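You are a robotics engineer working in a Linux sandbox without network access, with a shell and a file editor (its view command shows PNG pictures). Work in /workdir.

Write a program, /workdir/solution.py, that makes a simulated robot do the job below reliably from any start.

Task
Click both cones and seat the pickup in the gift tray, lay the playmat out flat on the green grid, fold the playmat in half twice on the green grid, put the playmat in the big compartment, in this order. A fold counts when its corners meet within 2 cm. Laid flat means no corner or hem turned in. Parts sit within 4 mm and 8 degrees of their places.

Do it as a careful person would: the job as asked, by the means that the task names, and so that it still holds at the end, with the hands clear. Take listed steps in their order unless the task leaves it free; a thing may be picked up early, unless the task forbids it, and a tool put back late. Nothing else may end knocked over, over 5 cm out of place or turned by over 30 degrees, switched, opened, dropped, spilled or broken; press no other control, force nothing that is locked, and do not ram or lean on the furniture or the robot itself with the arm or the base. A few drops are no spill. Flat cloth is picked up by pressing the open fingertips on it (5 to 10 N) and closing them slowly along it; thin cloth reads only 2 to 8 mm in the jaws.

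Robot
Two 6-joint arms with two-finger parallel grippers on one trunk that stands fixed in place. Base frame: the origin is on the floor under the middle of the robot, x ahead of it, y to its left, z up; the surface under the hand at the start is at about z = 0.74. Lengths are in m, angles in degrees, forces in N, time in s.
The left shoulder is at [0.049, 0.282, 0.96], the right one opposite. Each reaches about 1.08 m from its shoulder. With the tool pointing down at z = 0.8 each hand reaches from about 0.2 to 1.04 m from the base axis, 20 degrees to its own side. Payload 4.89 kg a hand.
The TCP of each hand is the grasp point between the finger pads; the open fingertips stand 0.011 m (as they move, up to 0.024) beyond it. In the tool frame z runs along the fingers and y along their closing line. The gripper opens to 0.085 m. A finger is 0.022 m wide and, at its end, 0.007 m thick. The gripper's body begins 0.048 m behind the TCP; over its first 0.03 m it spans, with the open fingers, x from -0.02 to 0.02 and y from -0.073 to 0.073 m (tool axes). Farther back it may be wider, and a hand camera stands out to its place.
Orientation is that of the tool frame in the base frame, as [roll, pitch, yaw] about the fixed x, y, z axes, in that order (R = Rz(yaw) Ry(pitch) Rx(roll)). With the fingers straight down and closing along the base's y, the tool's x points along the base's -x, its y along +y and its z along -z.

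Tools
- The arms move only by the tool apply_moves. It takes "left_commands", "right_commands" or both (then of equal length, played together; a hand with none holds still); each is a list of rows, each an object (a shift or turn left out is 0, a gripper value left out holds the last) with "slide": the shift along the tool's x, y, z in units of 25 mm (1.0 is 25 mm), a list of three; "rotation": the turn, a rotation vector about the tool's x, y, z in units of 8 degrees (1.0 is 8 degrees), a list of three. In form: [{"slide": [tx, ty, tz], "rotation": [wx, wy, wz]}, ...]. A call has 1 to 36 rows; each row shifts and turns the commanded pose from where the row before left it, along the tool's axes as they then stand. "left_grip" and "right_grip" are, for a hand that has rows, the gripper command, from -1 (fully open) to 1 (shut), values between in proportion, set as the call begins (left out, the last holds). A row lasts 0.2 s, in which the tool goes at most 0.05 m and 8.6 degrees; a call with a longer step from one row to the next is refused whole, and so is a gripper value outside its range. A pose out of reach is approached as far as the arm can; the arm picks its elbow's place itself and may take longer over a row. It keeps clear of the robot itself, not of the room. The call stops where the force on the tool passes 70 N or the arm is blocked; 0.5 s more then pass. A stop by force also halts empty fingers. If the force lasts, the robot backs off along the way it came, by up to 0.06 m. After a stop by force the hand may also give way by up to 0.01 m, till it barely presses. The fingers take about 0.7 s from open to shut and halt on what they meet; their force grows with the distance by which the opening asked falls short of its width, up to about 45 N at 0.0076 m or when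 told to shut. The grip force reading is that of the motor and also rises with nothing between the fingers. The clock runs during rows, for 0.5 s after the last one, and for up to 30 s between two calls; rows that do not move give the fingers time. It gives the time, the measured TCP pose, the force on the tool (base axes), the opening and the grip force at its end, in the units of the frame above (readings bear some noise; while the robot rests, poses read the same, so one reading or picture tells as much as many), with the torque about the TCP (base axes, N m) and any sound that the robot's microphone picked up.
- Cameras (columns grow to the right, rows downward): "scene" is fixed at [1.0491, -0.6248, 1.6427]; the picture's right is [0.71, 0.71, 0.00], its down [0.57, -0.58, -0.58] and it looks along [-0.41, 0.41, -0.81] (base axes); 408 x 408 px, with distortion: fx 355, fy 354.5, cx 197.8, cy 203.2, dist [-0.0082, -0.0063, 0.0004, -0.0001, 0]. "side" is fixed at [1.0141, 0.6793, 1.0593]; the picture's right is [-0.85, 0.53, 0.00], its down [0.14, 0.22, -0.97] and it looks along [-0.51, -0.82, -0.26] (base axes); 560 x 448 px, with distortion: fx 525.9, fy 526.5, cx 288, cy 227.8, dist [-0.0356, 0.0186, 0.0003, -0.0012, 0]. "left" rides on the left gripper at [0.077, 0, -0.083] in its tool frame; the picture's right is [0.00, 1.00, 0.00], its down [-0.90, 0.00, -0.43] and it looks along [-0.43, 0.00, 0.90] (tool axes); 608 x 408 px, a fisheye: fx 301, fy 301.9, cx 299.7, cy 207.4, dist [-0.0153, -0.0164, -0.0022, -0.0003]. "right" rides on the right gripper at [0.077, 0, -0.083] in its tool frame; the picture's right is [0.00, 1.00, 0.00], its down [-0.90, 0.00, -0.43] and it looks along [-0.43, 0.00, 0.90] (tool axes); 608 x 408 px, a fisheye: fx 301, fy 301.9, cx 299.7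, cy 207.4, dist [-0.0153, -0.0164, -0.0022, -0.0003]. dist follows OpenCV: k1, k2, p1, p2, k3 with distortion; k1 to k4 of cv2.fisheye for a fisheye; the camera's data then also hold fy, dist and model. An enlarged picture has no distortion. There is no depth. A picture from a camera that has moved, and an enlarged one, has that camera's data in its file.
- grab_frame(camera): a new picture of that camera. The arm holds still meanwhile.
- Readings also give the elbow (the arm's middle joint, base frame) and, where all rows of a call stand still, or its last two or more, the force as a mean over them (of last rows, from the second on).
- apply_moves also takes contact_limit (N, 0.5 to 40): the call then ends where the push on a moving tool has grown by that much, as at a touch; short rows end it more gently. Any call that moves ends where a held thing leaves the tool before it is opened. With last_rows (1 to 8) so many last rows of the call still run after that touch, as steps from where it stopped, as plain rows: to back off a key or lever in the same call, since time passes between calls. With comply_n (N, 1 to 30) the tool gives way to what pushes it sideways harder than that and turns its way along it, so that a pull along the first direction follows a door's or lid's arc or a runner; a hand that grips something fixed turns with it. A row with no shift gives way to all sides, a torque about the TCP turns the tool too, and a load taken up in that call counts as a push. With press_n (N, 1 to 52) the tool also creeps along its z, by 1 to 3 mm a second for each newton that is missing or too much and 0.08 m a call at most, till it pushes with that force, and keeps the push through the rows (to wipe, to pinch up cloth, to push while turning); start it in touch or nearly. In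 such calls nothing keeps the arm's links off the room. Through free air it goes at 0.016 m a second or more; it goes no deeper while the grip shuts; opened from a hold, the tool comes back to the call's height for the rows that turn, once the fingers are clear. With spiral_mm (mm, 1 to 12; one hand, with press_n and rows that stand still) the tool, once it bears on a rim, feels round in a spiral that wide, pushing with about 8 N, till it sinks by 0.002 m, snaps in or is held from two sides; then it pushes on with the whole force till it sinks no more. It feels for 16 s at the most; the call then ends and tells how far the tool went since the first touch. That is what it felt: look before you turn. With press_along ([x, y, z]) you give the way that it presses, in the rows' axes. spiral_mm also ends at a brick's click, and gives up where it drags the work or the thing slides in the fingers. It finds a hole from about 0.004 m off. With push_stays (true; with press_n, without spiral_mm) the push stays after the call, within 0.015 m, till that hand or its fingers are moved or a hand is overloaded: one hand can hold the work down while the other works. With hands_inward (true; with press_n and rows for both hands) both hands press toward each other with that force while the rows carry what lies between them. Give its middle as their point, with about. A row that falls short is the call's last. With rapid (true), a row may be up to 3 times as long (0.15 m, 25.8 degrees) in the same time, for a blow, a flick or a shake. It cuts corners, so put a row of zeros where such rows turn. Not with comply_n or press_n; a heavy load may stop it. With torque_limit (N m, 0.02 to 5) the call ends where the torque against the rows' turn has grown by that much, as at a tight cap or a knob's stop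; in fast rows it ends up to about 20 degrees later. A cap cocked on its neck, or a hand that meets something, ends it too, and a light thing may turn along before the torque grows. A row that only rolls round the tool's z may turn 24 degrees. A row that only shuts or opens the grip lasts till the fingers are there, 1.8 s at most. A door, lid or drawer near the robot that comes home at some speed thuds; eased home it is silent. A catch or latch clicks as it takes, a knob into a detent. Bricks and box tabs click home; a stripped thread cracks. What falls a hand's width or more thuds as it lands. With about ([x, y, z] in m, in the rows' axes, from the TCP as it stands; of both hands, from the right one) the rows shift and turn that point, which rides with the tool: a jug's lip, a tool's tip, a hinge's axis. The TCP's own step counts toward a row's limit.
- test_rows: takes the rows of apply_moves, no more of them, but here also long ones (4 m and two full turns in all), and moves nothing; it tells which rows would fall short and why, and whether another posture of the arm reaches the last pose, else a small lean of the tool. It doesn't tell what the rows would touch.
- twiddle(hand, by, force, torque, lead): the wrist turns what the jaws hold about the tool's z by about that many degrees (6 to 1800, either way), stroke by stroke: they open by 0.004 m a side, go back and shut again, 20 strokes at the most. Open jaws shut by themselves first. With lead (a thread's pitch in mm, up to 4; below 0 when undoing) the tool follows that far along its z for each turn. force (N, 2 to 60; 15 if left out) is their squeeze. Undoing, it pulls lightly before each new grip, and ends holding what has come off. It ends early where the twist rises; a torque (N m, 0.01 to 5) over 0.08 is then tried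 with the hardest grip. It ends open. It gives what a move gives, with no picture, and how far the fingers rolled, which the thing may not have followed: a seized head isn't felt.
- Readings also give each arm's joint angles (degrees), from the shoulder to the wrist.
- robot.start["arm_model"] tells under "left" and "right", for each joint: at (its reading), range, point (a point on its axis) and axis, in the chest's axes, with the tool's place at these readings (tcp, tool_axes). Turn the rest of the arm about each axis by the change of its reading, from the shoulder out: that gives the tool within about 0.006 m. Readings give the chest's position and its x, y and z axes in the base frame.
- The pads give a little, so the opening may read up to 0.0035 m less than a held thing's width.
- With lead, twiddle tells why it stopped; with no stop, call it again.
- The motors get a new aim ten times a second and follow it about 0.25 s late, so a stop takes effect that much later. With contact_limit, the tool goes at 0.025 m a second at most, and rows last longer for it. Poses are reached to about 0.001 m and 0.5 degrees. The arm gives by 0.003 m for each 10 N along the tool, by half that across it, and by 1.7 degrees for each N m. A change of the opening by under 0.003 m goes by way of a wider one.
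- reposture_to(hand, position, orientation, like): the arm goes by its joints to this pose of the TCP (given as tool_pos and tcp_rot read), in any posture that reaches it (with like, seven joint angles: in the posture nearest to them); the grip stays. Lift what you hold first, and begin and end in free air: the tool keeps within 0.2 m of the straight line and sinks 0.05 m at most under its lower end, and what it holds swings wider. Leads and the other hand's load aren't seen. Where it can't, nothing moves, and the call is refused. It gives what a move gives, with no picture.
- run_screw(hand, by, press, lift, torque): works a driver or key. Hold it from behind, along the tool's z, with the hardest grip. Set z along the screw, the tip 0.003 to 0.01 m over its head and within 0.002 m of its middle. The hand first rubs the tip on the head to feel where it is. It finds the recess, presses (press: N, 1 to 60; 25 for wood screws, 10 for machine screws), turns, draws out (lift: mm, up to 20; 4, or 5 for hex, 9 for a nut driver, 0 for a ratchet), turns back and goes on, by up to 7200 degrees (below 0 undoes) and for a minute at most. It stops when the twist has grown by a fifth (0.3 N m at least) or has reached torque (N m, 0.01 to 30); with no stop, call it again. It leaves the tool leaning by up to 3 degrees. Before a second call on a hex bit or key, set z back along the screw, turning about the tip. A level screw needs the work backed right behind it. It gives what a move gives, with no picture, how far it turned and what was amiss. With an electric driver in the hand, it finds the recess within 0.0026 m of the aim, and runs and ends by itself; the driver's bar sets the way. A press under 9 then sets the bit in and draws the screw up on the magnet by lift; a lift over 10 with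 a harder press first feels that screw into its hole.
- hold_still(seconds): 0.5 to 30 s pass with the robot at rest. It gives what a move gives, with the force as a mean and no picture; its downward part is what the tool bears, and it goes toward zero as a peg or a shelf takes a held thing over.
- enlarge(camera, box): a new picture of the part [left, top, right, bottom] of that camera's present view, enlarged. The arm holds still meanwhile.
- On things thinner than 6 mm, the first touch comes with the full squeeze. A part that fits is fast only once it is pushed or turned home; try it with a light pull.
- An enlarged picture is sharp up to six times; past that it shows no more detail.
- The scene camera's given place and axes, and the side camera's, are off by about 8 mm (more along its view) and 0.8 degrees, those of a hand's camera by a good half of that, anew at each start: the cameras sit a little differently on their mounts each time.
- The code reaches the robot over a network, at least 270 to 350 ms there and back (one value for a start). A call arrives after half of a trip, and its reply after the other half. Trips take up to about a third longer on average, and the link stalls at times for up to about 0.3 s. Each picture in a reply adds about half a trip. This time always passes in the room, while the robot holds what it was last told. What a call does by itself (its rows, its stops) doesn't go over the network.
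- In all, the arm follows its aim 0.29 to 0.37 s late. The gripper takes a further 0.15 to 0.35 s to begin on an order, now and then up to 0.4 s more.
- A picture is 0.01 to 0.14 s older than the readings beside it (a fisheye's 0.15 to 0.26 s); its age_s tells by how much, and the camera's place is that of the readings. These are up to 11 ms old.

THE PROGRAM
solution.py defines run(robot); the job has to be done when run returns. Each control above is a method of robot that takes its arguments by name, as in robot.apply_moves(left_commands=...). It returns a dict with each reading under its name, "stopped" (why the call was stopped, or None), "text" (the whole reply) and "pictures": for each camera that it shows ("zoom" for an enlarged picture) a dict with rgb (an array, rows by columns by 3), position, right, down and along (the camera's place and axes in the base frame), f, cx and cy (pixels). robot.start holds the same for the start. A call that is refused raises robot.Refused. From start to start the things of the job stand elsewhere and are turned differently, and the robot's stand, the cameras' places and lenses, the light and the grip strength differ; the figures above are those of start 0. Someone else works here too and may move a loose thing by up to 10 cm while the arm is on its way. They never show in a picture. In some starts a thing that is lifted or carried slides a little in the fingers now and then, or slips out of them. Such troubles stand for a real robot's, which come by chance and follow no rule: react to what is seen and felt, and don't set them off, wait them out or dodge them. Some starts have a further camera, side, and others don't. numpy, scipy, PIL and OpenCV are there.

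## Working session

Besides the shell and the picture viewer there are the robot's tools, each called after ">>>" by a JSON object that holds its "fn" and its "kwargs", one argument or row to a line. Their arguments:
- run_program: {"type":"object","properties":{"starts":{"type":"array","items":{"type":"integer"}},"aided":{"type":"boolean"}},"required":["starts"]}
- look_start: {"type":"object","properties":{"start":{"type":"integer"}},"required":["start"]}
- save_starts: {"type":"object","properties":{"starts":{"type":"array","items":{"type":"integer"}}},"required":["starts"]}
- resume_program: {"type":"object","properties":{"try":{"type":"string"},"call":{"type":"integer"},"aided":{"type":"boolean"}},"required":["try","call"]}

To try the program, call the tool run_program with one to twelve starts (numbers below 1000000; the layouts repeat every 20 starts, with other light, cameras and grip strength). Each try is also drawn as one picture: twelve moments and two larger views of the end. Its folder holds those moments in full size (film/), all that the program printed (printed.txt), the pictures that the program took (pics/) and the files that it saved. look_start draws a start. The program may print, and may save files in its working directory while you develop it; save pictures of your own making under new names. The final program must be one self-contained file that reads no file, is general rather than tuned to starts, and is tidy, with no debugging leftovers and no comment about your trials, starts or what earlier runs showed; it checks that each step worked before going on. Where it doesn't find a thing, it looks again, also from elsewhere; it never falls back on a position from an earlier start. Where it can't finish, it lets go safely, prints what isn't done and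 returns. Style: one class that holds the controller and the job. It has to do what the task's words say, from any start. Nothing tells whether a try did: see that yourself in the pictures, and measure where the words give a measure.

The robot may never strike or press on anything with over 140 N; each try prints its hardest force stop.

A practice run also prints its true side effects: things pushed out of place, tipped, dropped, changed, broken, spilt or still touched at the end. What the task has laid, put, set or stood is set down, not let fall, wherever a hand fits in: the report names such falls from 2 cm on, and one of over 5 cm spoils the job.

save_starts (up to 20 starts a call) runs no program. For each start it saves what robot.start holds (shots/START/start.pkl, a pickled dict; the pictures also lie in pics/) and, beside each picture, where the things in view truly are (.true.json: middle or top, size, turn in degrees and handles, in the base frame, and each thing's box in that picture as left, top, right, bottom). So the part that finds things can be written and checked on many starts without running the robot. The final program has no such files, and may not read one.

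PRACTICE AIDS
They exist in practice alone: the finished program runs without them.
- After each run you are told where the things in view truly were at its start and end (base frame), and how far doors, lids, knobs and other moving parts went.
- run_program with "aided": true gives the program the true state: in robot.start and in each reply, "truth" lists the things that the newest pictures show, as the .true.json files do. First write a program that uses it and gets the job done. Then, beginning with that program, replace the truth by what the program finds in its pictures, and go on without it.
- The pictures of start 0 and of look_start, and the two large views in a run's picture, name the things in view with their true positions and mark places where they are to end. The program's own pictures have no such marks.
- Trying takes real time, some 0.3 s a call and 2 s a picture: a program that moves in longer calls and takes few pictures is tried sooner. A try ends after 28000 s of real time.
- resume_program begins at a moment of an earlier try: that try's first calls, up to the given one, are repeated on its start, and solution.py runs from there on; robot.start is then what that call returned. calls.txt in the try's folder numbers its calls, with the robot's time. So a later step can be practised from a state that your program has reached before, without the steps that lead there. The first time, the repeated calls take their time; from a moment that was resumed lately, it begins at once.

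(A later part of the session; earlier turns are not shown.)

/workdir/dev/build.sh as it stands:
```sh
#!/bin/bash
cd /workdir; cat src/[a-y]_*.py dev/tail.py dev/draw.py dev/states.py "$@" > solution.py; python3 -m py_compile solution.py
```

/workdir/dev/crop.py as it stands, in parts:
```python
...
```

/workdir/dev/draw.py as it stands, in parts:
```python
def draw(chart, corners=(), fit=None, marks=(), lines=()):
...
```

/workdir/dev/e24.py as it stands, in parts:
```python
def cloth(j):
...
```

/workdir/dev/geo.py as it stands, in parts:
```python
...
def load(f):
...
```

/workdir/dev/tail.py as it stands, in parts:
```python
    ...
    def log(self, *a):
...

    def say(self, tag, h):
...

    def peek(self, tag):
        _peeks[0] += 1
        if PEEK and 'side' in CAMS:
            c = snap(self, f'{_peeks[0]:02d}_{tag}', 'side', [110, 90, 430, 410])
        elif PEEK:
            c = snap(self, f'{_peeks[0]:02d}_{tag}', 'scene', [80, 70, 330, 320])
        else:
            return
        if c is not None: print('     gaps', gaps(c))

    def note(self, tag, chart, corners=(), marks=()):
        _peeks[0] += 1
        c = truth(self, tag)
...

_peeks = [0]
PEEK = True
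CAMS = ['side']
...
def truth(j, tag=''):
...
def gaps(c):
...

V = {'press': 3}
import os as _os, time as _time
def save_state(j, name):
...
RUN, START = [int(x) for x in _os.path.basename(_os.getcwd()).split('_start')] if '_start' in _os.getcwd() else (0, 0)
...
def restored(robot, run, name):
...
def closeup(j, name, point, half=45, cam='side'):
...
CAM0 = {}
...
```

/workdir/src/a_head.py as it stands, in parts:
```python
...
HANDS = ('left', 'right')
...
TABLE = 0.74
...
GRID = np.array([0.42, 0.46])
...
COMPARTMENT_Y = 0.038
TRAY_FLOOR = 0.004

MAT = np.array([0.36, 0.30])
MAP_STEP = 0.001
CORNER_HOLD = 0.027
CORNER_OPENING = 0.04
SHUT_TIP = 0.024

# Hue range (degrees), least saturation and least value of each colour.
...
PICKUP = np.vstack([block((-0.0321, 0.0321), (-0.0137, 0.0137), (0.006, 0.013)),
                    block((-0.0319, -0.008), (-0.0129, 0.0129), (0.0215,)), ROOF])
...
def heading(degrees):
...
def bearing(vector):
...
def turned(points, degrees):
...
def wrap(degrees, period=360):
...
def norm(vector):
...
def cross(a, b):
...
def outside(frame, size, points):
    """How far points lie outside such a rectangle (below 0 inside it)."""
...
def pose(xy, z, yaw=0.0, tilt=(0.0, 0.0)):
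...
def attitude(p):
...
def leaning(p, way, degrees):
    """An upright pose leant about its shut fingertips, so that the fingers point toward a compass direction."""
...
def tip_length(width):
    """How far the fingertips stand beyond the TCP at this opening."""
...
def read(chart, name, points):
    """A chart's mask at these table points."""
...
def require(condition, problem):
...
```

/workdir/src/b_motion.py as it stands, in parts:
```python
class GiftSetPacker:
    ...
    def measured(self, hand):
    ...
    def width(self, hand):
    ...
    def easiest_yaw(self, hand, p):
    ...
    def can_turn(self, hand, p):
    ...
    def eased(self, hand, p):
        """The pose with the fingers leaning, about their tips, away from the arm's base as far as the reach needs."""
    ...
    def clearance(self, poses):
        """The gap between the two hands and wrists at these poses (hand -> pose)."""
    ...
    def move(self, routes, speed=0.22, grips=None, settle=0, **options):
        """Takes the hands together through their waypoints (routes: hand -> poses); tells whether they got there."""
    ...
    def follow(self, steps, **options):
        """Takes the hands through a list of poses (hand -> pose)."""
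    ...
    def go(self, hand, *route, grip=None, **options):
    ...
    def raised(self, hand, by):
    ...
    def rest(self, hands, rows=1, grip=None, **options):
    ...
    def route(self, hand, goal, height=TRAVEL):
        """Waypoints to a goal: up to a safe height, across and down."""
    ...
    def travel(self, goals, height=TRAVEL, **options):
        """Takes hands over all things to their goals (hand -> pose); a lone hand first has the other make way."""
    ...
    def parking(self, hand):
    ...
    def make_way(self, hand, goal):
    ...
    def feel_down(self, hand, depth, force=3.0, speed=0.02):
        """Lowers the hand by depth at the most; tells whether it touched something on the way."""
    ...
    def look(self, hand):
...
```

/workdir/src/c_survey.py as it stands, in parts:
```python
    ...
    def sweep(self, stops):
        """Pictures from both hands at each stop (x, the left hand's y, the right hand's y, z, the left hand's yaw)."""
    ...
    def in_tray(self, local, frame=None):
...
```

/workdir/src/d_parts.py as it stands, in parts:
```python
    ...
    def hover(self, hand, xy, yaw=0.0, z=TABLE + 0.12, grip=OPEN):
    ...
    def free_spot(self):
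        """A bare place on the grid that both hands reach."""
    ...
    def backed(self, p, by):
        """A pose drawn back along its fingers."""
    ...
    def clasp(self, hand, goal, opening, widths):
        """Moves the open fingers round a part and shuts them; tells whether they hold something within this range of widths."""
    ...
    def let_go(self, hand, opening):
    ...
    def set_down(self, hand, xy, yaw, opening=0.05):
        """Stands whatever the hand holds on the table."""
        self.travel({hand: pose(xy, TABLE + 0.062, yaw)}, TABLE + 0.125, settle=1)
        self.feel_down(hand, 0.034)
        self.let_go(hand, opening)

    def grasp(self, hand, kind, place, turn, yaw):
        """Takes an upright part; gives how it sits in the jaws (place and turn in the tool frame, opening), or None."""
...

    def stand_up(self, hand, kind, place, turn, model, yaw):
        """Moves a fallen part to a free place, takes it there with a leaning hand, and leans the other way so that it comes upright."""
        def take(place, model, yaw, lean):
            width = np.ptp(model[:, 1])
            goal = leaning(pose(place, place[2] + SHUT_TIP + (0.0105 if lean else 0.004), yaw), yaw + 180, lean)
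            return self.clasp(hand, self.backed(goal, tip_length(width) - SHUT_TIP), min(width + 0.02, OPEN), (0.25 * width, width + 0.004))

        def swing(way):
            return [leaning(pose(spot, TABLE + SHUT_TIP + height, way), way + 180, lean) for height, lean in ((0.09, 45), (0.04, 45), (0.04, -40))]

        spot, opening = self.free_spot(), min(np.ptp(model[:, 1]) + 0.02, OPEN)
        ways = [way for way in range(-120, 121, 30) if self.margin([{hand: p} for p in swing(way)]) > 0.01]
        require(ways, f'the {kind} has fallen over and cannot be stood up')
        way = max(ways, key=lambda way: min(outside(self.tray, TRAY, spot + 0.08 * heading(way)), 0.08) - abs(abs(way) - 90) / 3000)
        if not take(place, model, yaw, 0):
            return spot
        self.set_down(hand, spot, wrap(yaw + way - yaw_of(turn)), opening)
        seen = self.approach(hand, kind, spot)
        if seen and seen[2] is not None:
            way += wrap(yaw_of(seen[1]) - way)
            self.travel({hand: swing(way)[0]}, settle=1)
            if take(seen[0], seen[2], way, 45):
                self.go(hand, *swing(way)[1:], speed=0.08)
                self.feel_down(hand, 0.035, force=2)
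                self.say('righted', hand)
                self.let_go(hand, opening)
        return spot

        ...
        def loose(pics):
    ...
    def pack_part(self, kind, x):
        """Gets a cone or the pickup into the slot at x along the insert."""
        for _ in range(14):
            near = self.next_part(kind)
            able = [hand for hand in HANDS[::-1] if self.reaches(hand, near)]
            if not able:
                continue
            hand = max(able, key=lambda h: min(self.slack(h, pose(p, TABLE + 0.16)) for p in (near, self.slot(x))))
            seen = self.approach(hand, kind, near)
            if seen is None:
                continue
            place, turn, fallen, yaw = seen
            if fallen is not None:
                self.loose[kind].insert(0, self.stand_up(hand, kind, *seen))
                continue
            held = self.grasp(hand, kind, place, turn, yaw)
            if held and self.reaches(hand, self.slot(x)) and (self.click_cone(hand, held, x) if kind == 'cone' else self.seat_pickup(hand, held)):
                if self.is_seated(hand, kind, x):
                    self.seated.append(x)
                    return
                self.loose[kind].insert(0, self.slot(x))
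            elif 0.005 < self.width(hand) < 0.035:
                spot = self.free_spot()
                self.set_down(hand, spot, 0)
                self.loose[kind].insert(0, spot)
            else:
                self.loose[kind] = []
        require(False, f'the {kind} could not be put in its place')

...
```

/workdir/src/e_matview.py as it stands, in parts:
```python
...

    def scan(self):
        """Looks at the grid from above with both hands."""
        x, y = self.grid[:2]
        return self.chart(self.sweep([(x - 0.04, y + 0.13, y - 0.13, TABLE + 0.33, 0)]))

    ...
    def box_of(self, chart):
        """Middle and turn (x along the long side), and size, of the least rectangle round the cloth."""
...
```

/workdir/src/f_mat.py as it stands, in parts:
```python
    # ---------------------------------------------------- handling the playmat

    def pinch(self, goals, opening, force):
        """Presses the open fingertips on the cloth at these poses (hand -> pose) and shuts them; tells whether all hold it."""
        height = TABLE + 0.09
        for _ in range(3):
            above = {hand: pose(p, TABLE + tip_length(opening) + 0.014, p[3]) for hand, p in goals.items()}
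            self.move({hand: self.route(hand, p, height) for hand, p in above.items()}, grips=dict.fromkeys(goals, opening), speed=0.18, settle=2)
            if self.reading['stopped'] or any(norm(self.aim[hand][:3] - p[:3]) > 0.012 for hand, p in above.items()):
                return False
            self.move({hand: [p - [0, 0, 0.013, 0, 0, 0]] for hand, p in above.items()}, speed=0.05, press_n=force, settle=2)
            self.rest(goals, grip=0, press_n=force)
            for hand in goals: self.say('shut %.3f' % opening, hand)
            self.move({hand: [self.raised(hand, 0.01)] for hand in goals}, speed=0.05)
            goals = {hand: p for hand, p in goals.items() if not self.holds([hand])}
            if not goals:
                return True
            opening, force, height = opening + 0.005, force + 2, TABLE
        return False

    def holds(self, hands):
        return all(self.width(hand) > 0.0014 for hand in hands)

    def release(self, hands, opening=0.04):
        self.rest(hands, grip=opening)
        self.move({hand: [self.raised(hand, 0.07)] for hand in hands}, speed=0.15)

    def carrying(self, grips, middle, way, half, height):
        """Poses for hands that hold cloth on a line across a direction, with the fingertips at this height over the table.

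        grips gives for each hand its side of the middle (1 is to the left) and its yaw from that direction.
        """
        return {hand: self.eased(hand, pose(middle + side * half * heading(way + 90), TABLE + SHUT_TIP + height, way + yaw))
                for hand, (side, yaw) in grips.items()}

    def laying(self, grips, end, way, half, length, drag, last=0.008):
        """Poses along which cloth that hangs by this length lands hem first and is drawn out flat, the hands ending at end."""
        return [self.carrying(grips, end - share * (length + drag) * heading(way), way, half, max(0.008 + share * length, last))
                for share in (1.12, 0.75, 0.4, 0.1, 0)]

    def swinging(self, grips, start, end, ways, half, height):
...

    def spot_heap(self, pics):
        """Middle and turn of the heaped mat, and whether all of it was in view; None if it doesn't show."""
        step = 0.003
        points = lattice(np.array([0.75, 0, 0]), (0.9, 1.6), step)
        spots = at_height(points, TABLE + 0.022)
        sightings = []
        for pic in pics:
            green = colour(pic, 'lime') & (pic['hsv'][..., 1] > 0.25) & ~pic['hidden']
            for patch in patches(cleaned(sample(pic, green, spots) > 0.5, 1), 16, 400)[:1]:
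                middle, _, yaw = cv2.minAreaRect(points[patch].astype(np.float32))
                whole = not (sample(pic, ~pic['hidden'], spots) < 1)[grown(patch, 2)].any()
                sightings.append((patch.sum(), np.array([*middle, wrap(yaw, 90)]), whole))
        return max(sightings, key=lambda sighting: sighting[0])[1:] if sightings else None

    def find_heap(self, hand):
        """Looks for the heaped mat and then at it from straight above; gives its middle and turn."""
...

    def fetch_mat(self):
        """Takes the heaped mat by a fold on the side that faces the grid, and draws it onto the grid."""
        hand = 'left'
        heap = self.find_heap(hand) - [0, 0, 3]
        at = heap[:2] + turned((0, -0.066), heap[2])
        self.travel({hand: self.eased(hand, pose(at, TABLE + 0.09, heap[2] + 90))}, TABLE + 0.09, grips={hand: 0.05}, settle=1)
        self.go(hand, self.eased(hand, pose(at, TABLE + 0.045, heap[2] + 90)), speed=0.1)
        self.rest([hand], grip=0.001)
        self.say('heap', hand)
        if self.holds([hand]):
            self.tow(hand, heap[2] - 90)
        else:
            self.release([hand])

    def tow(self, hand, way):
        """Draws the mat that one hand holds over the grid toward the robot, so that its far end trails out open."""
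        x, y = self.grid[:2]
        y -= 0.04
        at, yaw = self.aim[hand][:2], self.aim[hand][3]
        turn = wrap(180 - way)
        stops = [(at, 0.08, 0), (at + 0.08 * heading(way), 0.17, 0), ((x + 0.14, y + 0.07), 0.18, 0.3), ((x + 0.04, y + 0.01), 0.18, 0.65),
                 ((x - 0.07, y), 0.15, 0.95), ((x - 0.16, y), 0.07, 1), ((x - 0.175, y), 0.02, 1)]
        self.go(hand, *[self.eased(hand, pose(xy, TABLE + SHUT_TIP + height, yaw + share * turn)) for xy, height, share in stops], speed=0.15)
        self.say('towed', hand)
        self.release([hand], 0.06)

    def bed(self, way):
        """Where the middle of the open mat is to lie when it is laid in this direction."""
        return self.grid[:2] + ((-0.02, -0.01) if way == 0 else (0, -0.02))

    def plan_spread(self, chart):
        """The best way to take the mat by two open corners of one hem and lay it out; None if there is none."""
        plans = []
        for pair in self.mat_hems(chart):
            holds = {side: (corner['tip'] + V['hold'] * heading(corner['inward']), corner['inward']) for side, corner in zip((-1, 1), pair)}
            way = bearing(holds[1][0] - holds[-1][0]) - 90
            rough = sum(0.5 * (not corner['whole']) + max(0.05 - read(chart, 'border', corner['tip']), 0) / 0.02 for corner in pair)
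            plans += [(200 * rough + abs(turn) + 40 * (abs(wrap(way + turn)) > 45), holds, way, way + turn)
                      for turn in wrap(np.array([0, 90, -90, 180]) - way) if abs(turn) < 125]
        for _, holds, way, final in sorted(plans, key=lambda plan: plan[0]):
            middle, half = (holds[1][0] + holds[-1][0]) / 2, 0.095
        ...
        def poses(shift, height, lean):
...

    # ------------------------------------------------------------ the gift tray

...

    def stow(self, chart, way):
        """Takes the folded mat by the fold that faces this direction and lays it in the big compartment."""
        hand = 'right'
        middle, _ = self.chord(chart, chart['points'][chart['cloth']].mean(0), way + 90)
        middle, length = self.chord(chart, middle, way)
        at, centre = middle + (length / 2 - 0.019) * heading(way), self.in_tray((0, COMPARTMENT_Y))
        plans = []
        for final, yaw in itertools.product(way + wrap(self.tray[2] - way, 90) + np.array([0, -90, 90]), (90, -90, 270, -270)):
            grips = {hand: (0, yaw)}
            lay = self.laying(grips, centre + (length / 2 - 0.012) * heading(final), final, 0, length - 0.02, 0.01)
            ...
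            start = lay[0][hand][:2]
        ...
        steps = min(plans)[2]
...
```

```bash
cd /workdir
cat > dev/e31.py <<'E'
def hp(j, grips, points, way, height, splay=0, lean=0):
    return {hand: leaning(leaning(pose(points[side], TABLE + SHUT_TIP + height, way + yaw), way - 90 * side, splay), way + 180, lean) for hand, (side, yaw) in grips.items()}

def pinch4(j, goals, opening, force, level=0.002):
    def low(p, h): return p + [0, 0, level + h + tip_length(opening) - SHUT_TIP + 0.011 * math.sin(math.radians(norm(p[4:]))), 0, 0, 0]
    j.move({hand: j.route(hand, low(p, 0.03), TABLE + 0.09) for hand, p in goals.items()}, grips=dict.fromkeys(goals, opening), speed=0.18, settle=2)
    j.move({hand: [low(p, 0.001)] for hand, p in goals.items()}, speed=0.06)
    j.rest(goals, 2, press_n=force)
    j.rest(goals, grip=0.007, press_n=force)
    for hand in goals: j.say('half', hand)
    j.rest(goals, grip=0, press_n=force)
    for hand in goals: j.say('shut', hand)
    j.move({hand: [j.raised(hand, 0.01)] for hand in goals}, speed=0.05)
    return j.holds(goals)

def cycle(j, way0, name, off, inset, mode):
    ch = j.scan()
    frame, size = j.box_of(ch)
    way = way0 + wrap(frame[2] - way0, 180)
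    tips = j.tips(ch, np.r_[frame[:2], way], size)
    opening = 0.044
    points = {side: tip - (opening / 2 - off) * heading(way) - side * inset * heading(way + 90) for side, tip in ((-1, tips[1]), (1, tips[2]))}
    s = 1 if way0 == 0 else -1
    grips = {'left': (s, -90 - way0), 'right': (-s, 90 - way0)}
    def at(shift, height, lean=0):
        return hp(j, grips, {k: p + shift * heading(way) for k, p in points.items()}, way, height, 0, lean)
    c0 = truth(j) if 'playmat' in _truth else None
    def rel(tag, watch=True):
        c = closeup(j, f'{name}_{tag}', np.r_[points[grips['right'][0]] + 0.01 * heading(way), TABLE + 0.01], 42)
        if watch: closeup(j, f'{name}_{tag}L', np.r_[points[grips['left'][0]] + 0.01 * heading(way), TABLE + 0.01], 42)
        out = []
        for hand, (side, _) in grips.items():
            k = int(norm(c[:, :2] - points[side]).argmin())
            d = turned(c[k, :2] - points[side] - 0.005 * heading(way), -way)
            out.append(('ABCD'[k], round(d[0] * 1000), round(side * d[1] * 1000), round((c[k, 2] - TABLE) * 1000)))
        print('RESULT', name, tag, out)
    rel('before', False)
    if not pinch4(j, at(0, 0), opening, 7):
        print('RESULT', name, 'no hold'); j.release(HANDS); return
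    lay = [at(-0.01, 0.04), at(-0.07, 0.1), at(-0.03, 0.06)]
    if mode == 'lean':
        j.follow(lay + [at(0.0, 0.02, 30), at(0.005, 0.012, 40)], speed=0.12, settle=2)
    elif mode == 'sym':
        j.follow(lay + [at(0.015, 0.022), at(0.005, 0.004)], speed=0.12, settle=2)
    else:
        j.follow(lay + [at(0.0, 0.012), at(0.005, 0.006)], speed=0.12, settle=2)
    for hand in HANDS: j.say('laid', hand)
    rel('held', False)
    if mode == 'lean':
        j.rest(HANDS, grip=0.014)
        j.move({hand: [j.backed(j.aim[hand], 0.04), j.backed(j.aim[hand], 0.04) + [0, 0, 0.03, 0, 0, 0]] for hand in HANDS}, speed=0.08)
    elif mode == 'comb':
        j.rest(HANDS, grip=0.016)
        j.follow([at(0.05, 0.005), at(0.05, 0.06)], speed=0.06)
    elif mode == 'sym':
        j.rest(HANDS, 2, press_n=4)
        j.rest(HANDS, grip=0.048, press_n=4)
        j.move({hand: [j.raised(hand, 0.06)] for hand in HANDS}, speed=0.1)
    else:
        j.rest(HANDS, grip=0.044)
        j.move({hand: [j.raised(hand, 0.06)] for hand in HANDS}, speed=0.1)
    rel('free')
    if mode != 'sym':
        j.follow([at(0.005 + 0.01, 0.045), at(0.005 + 0.014, 0.003)], speed=0.08, grips=dict.fromkeys(HANDS, 0.006))
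        j.rest(HANDS, 3, press_n=5)
        j.move({hand: [j.raised(hand, 0.06)] for hand in HANDS}, speed=0.1)
        rel('pressed')

@logged
def run(robot):
    CAM0.update(_pk.load(open(f'/workdir/runs/034_start{START}/cam0.pkl', 'rb')))
    j = restored(robot, 34, 'scan1')
    cycle(j, 180, 'lean', 0.002, 0.024, 'lean')
    cycle(j, 0, 'sym', -0.008, 0.024, 'sym')
    cycle(j, 180, 'comb', 0.002, 0.024, 'comb')
    cycle(j, 0, 'lean', 0.002, 0.016, 'lean')
    cycle(j, 180, 'sym', -0.008, 0.016, 'sym')
    j.note('end', j.scan())
E
dev/build.sh dev/e31.py
```

```text
(no output)
```

>>> {"fn": "resume_program", "kwargs": {
  "try": "034_start27",
  "call": 108,
  "aided": true
}}

```text
start 27: the program ran to its end; ended at 406 s after 100 calls; force stops 0; side effects: none; picture: runs/037_start27/film.png
truly, at the start (base frame, m): gift tray middle [0.651, -0.385, 0.76], turned 20.0 degrees; mini pickup middle [0.582, -0.022, 0.753], turned -90.0 degrees; traffic cone middle [0.669, -0.146, 0.76], turned -173.0 degrees; traffic cone middle [0.611, -0.144, 0.76], turned -142.0 degrees; playmat middle [0.863, 0.142, 0.76], its own corners [[0.829, 0.255, 0.745], [0.784, 0.082, 0.746], [0.898, 0.028, 0.778], [0.952, 0.21, 0.745]], 29% lying open; green grid top [0.65, -0.14, 0.74], turned 90.0 degrees; big compartment top [0.638, -0.349, 0.744], turned 20.0 degrees; toy tray middle [0.64, 0.241, 0.746], turned -86.0 degrees; red plug middle [0.595, 0.433, 0.746], turned 0.0 degrees; mat tray middle [0.863, 0.145, 0.757], turned -110.0 degrees; green plug middle [0.645, 0.458, 0.746], turned 0.0 degrees; yellow plug middle [0.495, 0.428, 0.746], turned 0.0 degrees; black plug middle [0.545, 0.475, 0.746], turned 0.0 degrees; supply switch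 middle [0.79, 0.52, 0.815], turned to -12.0 degrees (shut -12.0, open 12.0)
truly, at the end (base frame, m): gift tray middle [0.651, -0.573, 0.76], turned 21.0 degrees; mini pickup middle [0.691, -0.68, 0.775], turned 21.0 degrees; traffic cone middle [0.618, -0.707, 0.79], turned -171.0 degrees; traffic cone middle [0.764, -0.652, 0.79], turned -141.0 degrees; playmat middle [0.627, -0.15, 0.743], its own corners [[0.808, 0.0, 0.741], [0.506, -0.003, 0.741], [0.455, -0.288, 0.741], [0.777, -0.296, 0.743]], 91% lying open; green grid top [0.65, -0.14, 0.74], turned 90.0 degrees; big compartment top [0.637, -0.537, 0.744], turned 21.0 degrees; toy tray middle [0.64, 0.241, 0.746], turned -86.0 degrees; mat tray middle [0.861, 0.139, 0.757], turned -110.0 degrees
truly, parts that move: supply switch turns from -12 (shut) to 12 (open) degrees: -12 at the start, -12 to -12 on the way, -12 at the end
```

```bash
cd /workdir; grep -E "RESULT|half|shut|laid|Error|line" runs/037_start27/log.txt | sed 's/\[0\.[^]]*\]//' | cut -c1-170; python3 dev/crop.py /tmp/m.png 7 250 runs/037_start27/x_*.png
```

```text
RESULT lean before [('B', 16, 25, 3), ('C', 17, 24, 1)]
234.0 half left  F [-0.2, -1.1, 6.0] w 0.0055 gf 6.9 []
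234.0 half right  F [-2.4, -0.3, 9.4] w 0.004 gf 7.8 []
240.1 shut left  F [0.0, -1.8, 7.2] w 0.0053 gf 5.7 []
240.1 shut right  F [-2.0, 0.9, 9.4] w 0.0024 gf 41.9 []
246.6 laid left  F [-0.7, -0.6, -0.2] w 0.0024 gf 42.0 []
246.6 laid right  F [0.7, -0.5, -0.4] w 0.0024 gf 42.3 []
RESULT lean held [('B', 2, 23, 8), ('C', 4, 23, 12)]
RESULT lean free [('B', 23, 25, 1), ('C', 23, 22, 3)]
RESULT lean pressed [('B', 27, 26, 1), ('C', 27, 24, 1)]
RESULT sym before [('A', 26, 25, 1), ('D', 26, 24, 1)]
276.3 half left  F [-0.3, -1.0, 6.7] w 0.0044 gf 4.0 []
276.3 half right  F [-2.6, -0.2, 7.9] w 0.0089 gf 14.8 []
277.9 shut left  F [1.2, -1.1, 6.8] w 0.0026 gf 41.9 []
277.9 shut right  F [-0.7, 0.1, 7.0] w 0.006 gf 33.6 []
284.0 laid left  F [-0.5, 0.8, 3.2] w 0.0026 gf 41.7 []
284.0 laid right  F [2.3, 1.0, 13.2] w 0.0029 gf 42.1 []
RESULT sym held [('A', 14, 28, 1), ('D', 19, 19, 11)]
RESULT sym free [('A', 37, 26, 1), ('D', 28, 27, 5)]
RESULT comb before [('B', 17, 25, 1), ('C', 18, 24, 1)]
308.5 half left  F [-0.3, 0.4, 6.4] w 0.0079 gf 5.5 []
308.5 half right  F [1.1, 0.0, 7.3] w 0.0066 gf 0.1 []
314.5 shut left  F [-0.4, -1.3, 8.2] w 0.0079 gf 5.2 []
314.5 shut right  F [1.1, -0.7, 2.9] w 0.002 gf 39.1 []
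320.6 laid left  F [0.8, -0.6, 5.2] w 0.0022 gf 36.2 []
320.6 laid right  F [-0.4, 0.3, -0.6] w 0.002 gf 38.9 []
RESULT comb held [('B', 2, 23, 7), ('C', 15, 25, 1)]
RESULT comb free [('B', 39, 22, 1), ('C', 73, 14, 1)]
RESULT comb pressed [('B', 37, 22, 1), ('C', 73, 14, 1)]
RESULT lean before [('A', 17, 17, 1), ('D', 16, 17, 1)]
351.1 half left  F [-2.2, -0.3, 7.8] w 0.0069 gf 4.4 []
351.1 half right  F [-0.8, 0.1, 5.5] w 0.0071 gf 1.0 []
352.9 shut left  F [-1.0, -0.3, 6.7] w 0.0024 gf 36.9 []
352.9 shut right  F [0.4, 1.4, 7.3] w 0.0025 gf 32.2 []
357.7 laid left  F [0.3, -1.2, 0.2] w 0.0024 gf 36.3 []
357.7 laid right  F [1.0, 0.4, 0.8] w 0.0025 gf 32.4 []
RESULT lean held [('A', -17, 19, 16), ('D', -13, 15, 27)]
RESULT lean free [('A', 32, 19, 1), ('D', 23, 16, 1)]
RESULT lean pressed [('A', 37, 18, 1), ('D', 14, 14, 1)]
RESULT sym before [('B', 29, 14, 1), ('C', 28, 17, 1)]
387.3 half left  F [-0.7, -0.4, 8.5] w 0.0064 gf 2.8 []
387.3 half right  F [-0.7, 0.0, 6.5] w 0.0058 gf 2.4 []
388.9 shut left  F [-1.2, -0.8, 9.4] w 0.0024 gf 39.0 []
388.9 shut right  F [0.1, 0.0, 2.9] w 0.0024 gf 41.4 []
394.4 laid left  F [-0.2, -0.4, 3.4] w 0.0024 gf 39.3 []
394.4 laid right  F [-1.5, -0.8, 1.5] w 0.0024 gf 41.6 []
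RESULT sym held [('B', -1, 15, 1), ('C', 15, 16, 1)]
RESULT sym free [('B', 12, 16, 1), ('C', 35, 16, 1)]
```

View /tmp/m.png

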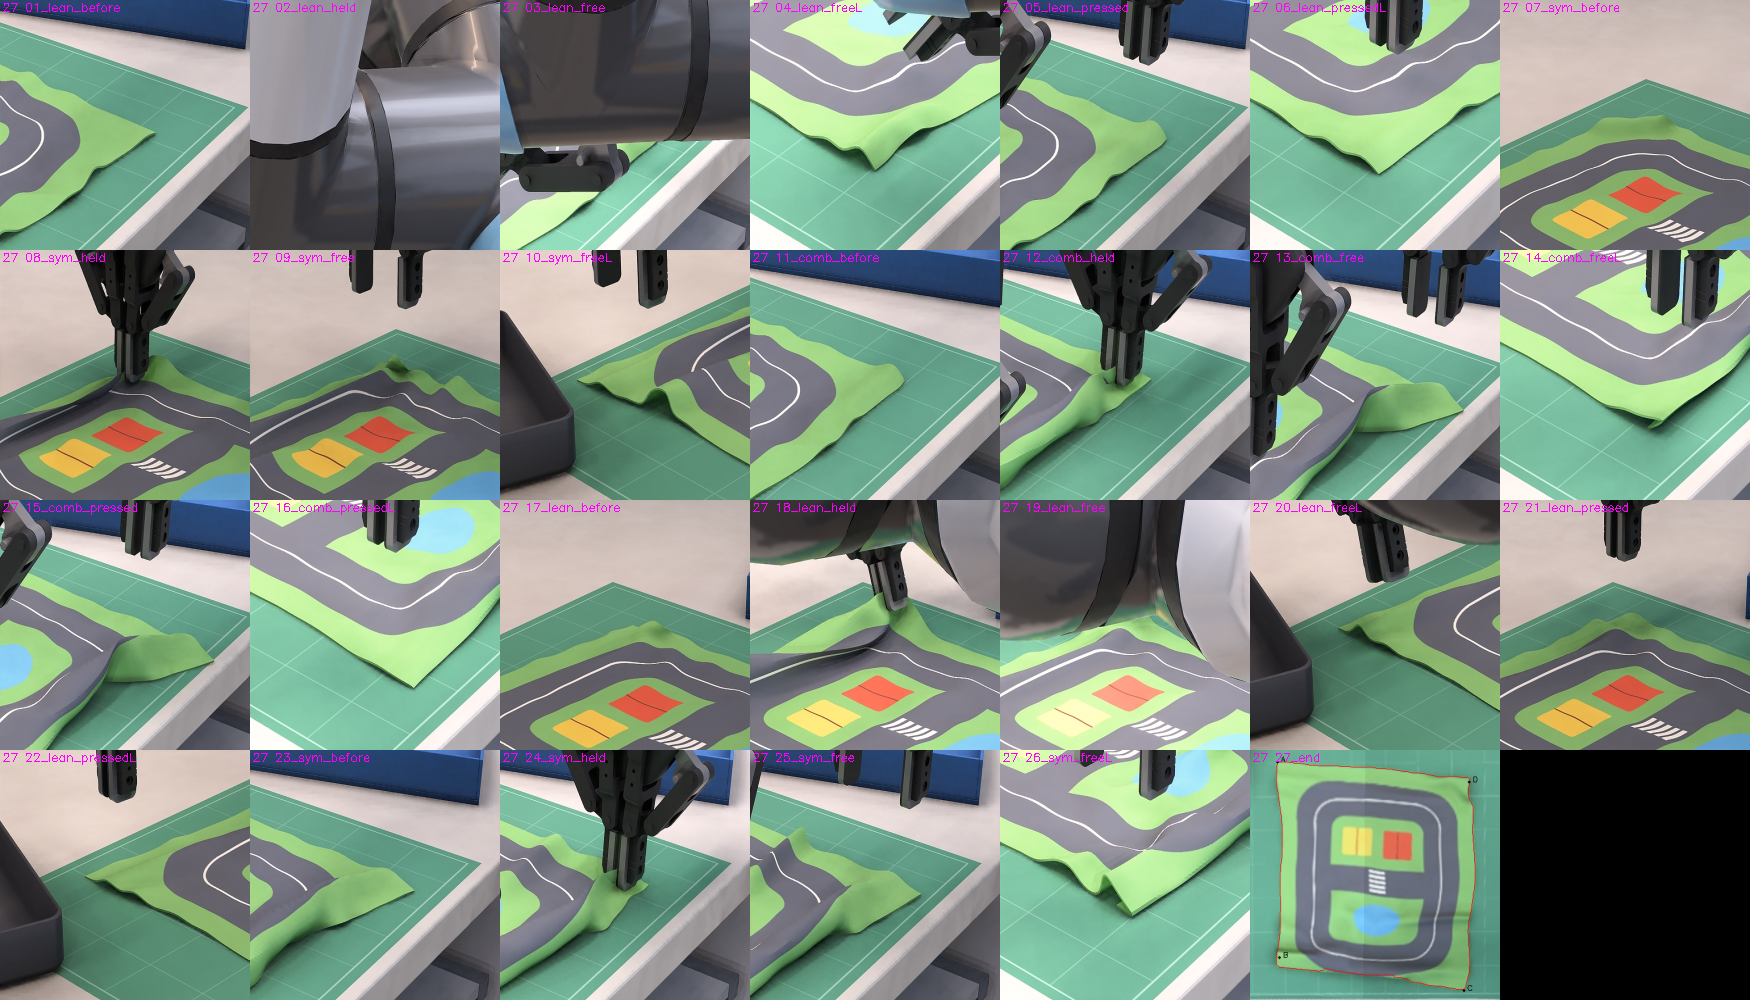

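```bash
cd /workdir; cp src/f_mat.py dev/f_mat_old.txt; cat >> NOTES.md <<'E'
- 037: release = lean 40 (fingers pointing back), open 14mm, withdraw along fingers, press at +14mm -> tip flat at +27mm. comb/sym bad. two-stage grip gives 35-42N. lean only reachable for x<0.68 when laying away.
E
python3 - <<'E'
import re
p='src/a_head.py'; s=open(p).read()
s=s.replace('''MAT = np.array([0.36, 0.30])
MAP_STEP = 0.001
CORNER_HOLD = 0.027
CORNER_OPENING = 0.04
SHUT_TIP = 0.024
''','''MAT = np.array([0.35, 0.295])
LAYER = 0.002
MAP_STEP = 0.001

SHUT_TIP = 0.024
PINCH = 0.044           # Opening with which cloth is pinched up.
PINCH_DEPTH = 0.020     # From the hem to the middle of the pinch, so that the outer finger stands just off the cloth.
PINCH_INSET = 0.024     # From a corner along the hem to the middle of the pinch.
HEM_LEAD = 0.026        # How far ahead of the fingertips a pinched hem comes to lie.
HANG = 0.385            # Height from which the mat hangs free.
''')
open(p,'w').write(s)

p='src/d_parts.py'; s=open(p).read()
s=s.replace("        self.feel_down(hand, 0.034)\n        self.let_go(hand, opening)\n", "        self.feel_down(hand, 0.044)\n        self.let_go(hand, opening)\n")
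s=s.replace('''    def stand_up(self''','''    def move_aside(self, hand, place, yaw):
        """Takes the pickup by its ends, where something stands in the way at its sides, and sets it down in a free place."""
        spot, yaw, length = self.free_spot(), wrap(yaw + 90, 180), np.ptp(PICKUP[:, 0])
        self.hover(hand, place, yaw)
        if not self.clasp(hand, pose(place, place[2] + 0.004 + tip_length(length), yaw), length + 0.016, (length - 0.005, length + 0.005)):
            return place[:2]
        self.set_down(hand, spot, math.copysign(90, yaw), length + 0.016)
        return spot

    def stand_up(self''')
s=s.replace('''        """Gets a cone or the pickup into the slot at x along the insert."""
        for _ in range(14):''','''        """Gets a cone or the pickup into the slot at x along the insert."""
        missed = None
        for _ in range(14):''')
s=s.replace('''            held = self.grasp(hand, kind, place, turn, yaw)
            if held and''','''            if missed is not None and norm(place - missed) < 0.004:
                missed, yaw = None, wrap(yaw + 90 * (kind == 'cone'), 180)
                if kind == 'pickup':
                    self.loose[kind].insert(0, self.move_aside(hand, place, yaw))
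                    continue
            else:
                missed = place
            held = self.grasp(hand, kind, place, turn, yaw)
            if held and''')
open(p,'w').write(s)

p='src/e_matview.py'; s=open(p).read()
a=s.index('    def scan(self):')
s=s[:a]+'''    def scan(self, layers=1):
        """Looks at the grid from above with both hands."""
        x, y = self.grid[:2]
        return self.chart(self.sweep([(x - 0.04, y + 0.13, y - 0.13, TABLE + 0.33, 0)]), TABLE + layers * LAYER)

    def mat_corners(self, chart):
        """The points of the cloth's outline, in the order of the rim.

        Each has its tip, its index on the rim, the rim's directions on and back, and how unlike a true corner it looks.
        """
        rim = chart['rim']
        hull = cv2.convexHull(rim.astype(np.float32))
        ahead, behind = np.roll(rim, -20, 0) - rim, np.roll(rim, 20, 0) - rim
        angles = np.degrees(np.arctan2(cross(ahead, behind), (ahead * behind).sum(1))) % 360
        corners = []
        for k in np.flatnonzero((angles == ndimage.minimum_filter1d(angles, 41, mode='wrap')) & (angles < 150)):
            hems = [rim[(k + sense * np.arange(12, 46)) % len(rim)] for sense in (1, -1)]
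            ways = [bearing(hem[-10:].mean(0) - hem[:10].mean(0)) for hem in hems]
            span = (ways[1] - ways[0] + 30) % 360 - 30
            inside = rim[k] + np.array([[r * heading(ways[0] + share * span) for share in np.linspace(0.25, 0.75, 5)]
                                        for r in np.linspace(0.008, 0.04, 9)])
            if span < 155 and cv2.pointPolygonTest(hull, tuple(rim[k]), True) < 0.008:
                flaws = [2 * (1 - read(chart, 'lime', inside).mean()), (0.045 - read(chart, 'border', rim[k])) / 0.04,
                         (abs(span - 85) - 25) / 40, min((angles[k] - span - 18) / 40, 0.5)]
                corners.append({'tip': rim[k], 'index': k, 'ways': ways, 'flaw': np.maximum(flaws, 0).sum()})
        return corners

    def mat_hems(self, chart):
        """Pairs of corners (side -> corner), each with how unlike a whole, straight hem they and the rim between them look."""
        rim, hems = chart['rim'], []
        for first, second in itertools.permutations(self.mat_corners(chart), 2):
            between = rim[(first['index'] + np.arange((second['index'] - first['index']) % len(rim))) % len(rim)]
            line = second['tip'] - first['tip']
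            if 0.11 < norm(line) < MAT[0] + 0.03 and len(between) < 0.55 * len(rim):
                bulge = cross(between - first['tip'], line) / norm(line)
                flaws = [(bulge.max() - 0.015) / 0.03, (-bulge.min() - 0.04) / 0.04, (0.2 - norm(line)) / 0.15,
                         2 * (0.85 - (read(chart, 'border', between) > 0.008).mean()), 0.3 * (norm(line) > MAT.mean())]
                hems.append((first['flaw'] + second['flaw'] + np.maximum(flaws, 0).sum(), {-1: first, 1: second}))
        return hems

    def box_of(self, chart):
        """Middle and turn (x along the long side), and size, of the least rectangle round the cloth."""
        middle, size, yaw = cv2.minAreaRect(chart['points'][chart['cloth']].astype(np.float32))
        return np.array([*middle, wrap(yaw + 90 * (size[0] < size[1]), 180)]), np.array(sorted(size, reverse=True))

    def tips(self, chart, way):
        """The rim's points that stand out farthest ahead to the left (1) and ahead to the right (-1) of a direction."""
        return {side: chart['rim'][(chart['rim'] @ heading(way + 42 * side)).argmax()] for side in (1, -1)}

    def blunt_corners(self, chart):
        """For a mat that lies open as a whole, its corners that are turned in, as (tip, outward direction); else None."""
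        frame, size = self.box_of(chart)
        area = chart['cloth'].sum() * MAP_STEP ** 2 / MAT.prod()
        corners = [(tip, way + 45 * side) for way in frame[2] + np.array([0, 180]) for side, tip in self.tips(chart, way).items()]
        borders = [read(chart, 'border', tip) for tip, _ in corners]
        least = read(chart, 'border', chart['rim']).min()
        self.log('flatness', frame.round(3), size.round(3), round(area, 3), np.round(borders, 3), round(least, 3), round(outside(self.grid, GRID, chart['rim']).max(), 3))
        if np.abs(size - MAT).max() > 0.03 or area < 0.93 or least < 0.012 or outside(self.grid, GRID, chart['rim']).max() > 0.01:
            return None
        return [corner for corner, border in zip(corners, borders) if border < V['border']]
'''
open(p,'w').write(s)

old=open('dev/f_mat_old.txt').read()
def part(a,b): return old[old.index(a):old.index(b)]
heap=part('    def spot_heap(','    def fetch_mat(')
tray=part('    # ------------------------------------------------------------ the gift tray','    def stow(')
open('src/f_mat.py','w').write('''
    # ---------------------------------------------------- handling the playmat
    #
    # Two hands share a hem: the direction way points outward from it, and grips gives for each hand its side
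    # (1 is to the left of that direction) and its yaw from that direction.

    def pinch(self, goals, layers=1):
        """Presses the open fingertips on the cloth at these poses (hand -> pose) and shuts them; tells whether all hold it."""
        def over(gap):
            rise = layers * LAYER + gap + tip_length(PINCH) - SHUT_TIP
            return {hand: p + [0, 0, rise + 0.011 * math.sin(math.radians(norm(p[4:]))), 0, 0, 0] for hand, p in goals.items()}

        routes = {hand: self.route(hand, p, TABLE + 0.1) for hand, p in over(0.03).items()}
        if not self.move(routes, grips=dict.fromkeys(goals, PINCH), speed=0.18, settle=2) or not self.follow([over(0.001)], speed=0.06):
            self.log('pinch blocked', self.reading['stopped'])
            return False
        self.rest(goals, 2, press_n=7)
        self.rest(goals, grip=0.007, press_n=7)
        self.rest(goals, grip=0)
        self.move({hand: [self.raised(hand, 0.01)] for hand in goals}, speed=0.05)
        for hand in goals: self.say('pinched', hand)
        return self.holds(goals)

    def holds(self, hands):
        return all(0.0012 < self.width(hand) < 0.025 for hand in hands)

    def release(self, hands, opening=PINCH):
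        self.rest(hands, grip=opening)
        self.move({hand: [self.raised(hand, 0.07)] for hand in hands}, speed=0.15)

    def carry(self, steps, speed, **options):
        """Takes cloth through these poses; tells whether it got there, still held."""
        return self.follow(steps, speed=speed, **options) and self.holds(steps[0])

    def abreast(self, grips, middle, way, half, splay=0):
        """Poses with the fingertips on the table, on a line across a direction; with a splay the fingers point inward."""
        return {hand: leaning(pose(middle + side * half * heading(way + 90), TABLE + SHUT_TIP, way + yaw), way - 90 * side, splay)
                for hand, (side, yaw) in grips.items()}

    def lifted(self, poses, height, ways=None, shift=0, lean=0):
        """Such poses raised, shifted each in its direction with the fingers pointing back by lean, and eased into reach."""
        ways = ways or dict.fromkeys(poses, 0)
        return {hand: self.eased(hand, leaning(p + np.r_[shift * heading(ways[hand]), height, 0, 0, 0], ways[hand] + 180, lean))
                for hand, p in poses.items()}

    def swinging(self, grips, middles, ways, half, height, splay=0):
        """Poses that take hanging cloth from one place and direction to another."""
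        count = 2 + int(abs(ways[1] - ways[0]) / 20)
        return [self.lifted(self.abreast(grips, middle, way, half, splay), height)
                for middle, way in zip(np.linspace(*middles, count), np.linspace(*ways, count))]

    def laying(self, ends, way, length, drag, floor=0):
        """Poses along which cloth that hangs by this length lands foot first and is drawn out flat toward the poses ends."""
        return [self.lifted(ends, floor + share * length, dict.fromkeys(ends, way), -run * (length + drag))
                for share, run in ((1.1, 1), (0.97, 0.92), (0.7, 0.55), (0.4, 0.23))]

    def landing(self, ends, flaps, floor):
        """The last poses of a lay: the pinched folds are tipped toward their flaps, so that these come to lie outward."""
        return [self.lifted(ends, floor + 0.022, flaps, -0.006, 30), self.lifted(ends, floor + 0.012, flaps, 0, V['lean'])]

    def lay_off(self, ends, flaps, floor):
        """Lets go of the landed folds and presses them flat."""
        self.rest(ends, grip=0.014 + floor)
        self.follow([self.lifted(ends, floor + 0.04, flaps, 0.028, V['lean']), self.lifted(ends, floor + 0.05, flaps)], speed=0.1)
        self.peek('free')
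        self.press([self.lifted(ends, floor + 0.028, flaps, 0.002), self.lifted(ends, floor + 0.004, flaps, 0.014)])

    def press(self, steps):
        """Brings the nearly shut fingertips down along these poses, presses the cloth flat and lifts them off."""
        self.follow(steps, speed=0.07, grips=dict.fromkeys(steps[0], 0.006))
        self.rest(steps[0], 2, press_n=5)
        self.move({hand: [self.raised(hand, 0.06)] for hand in steps[0]}, speed=0.12)

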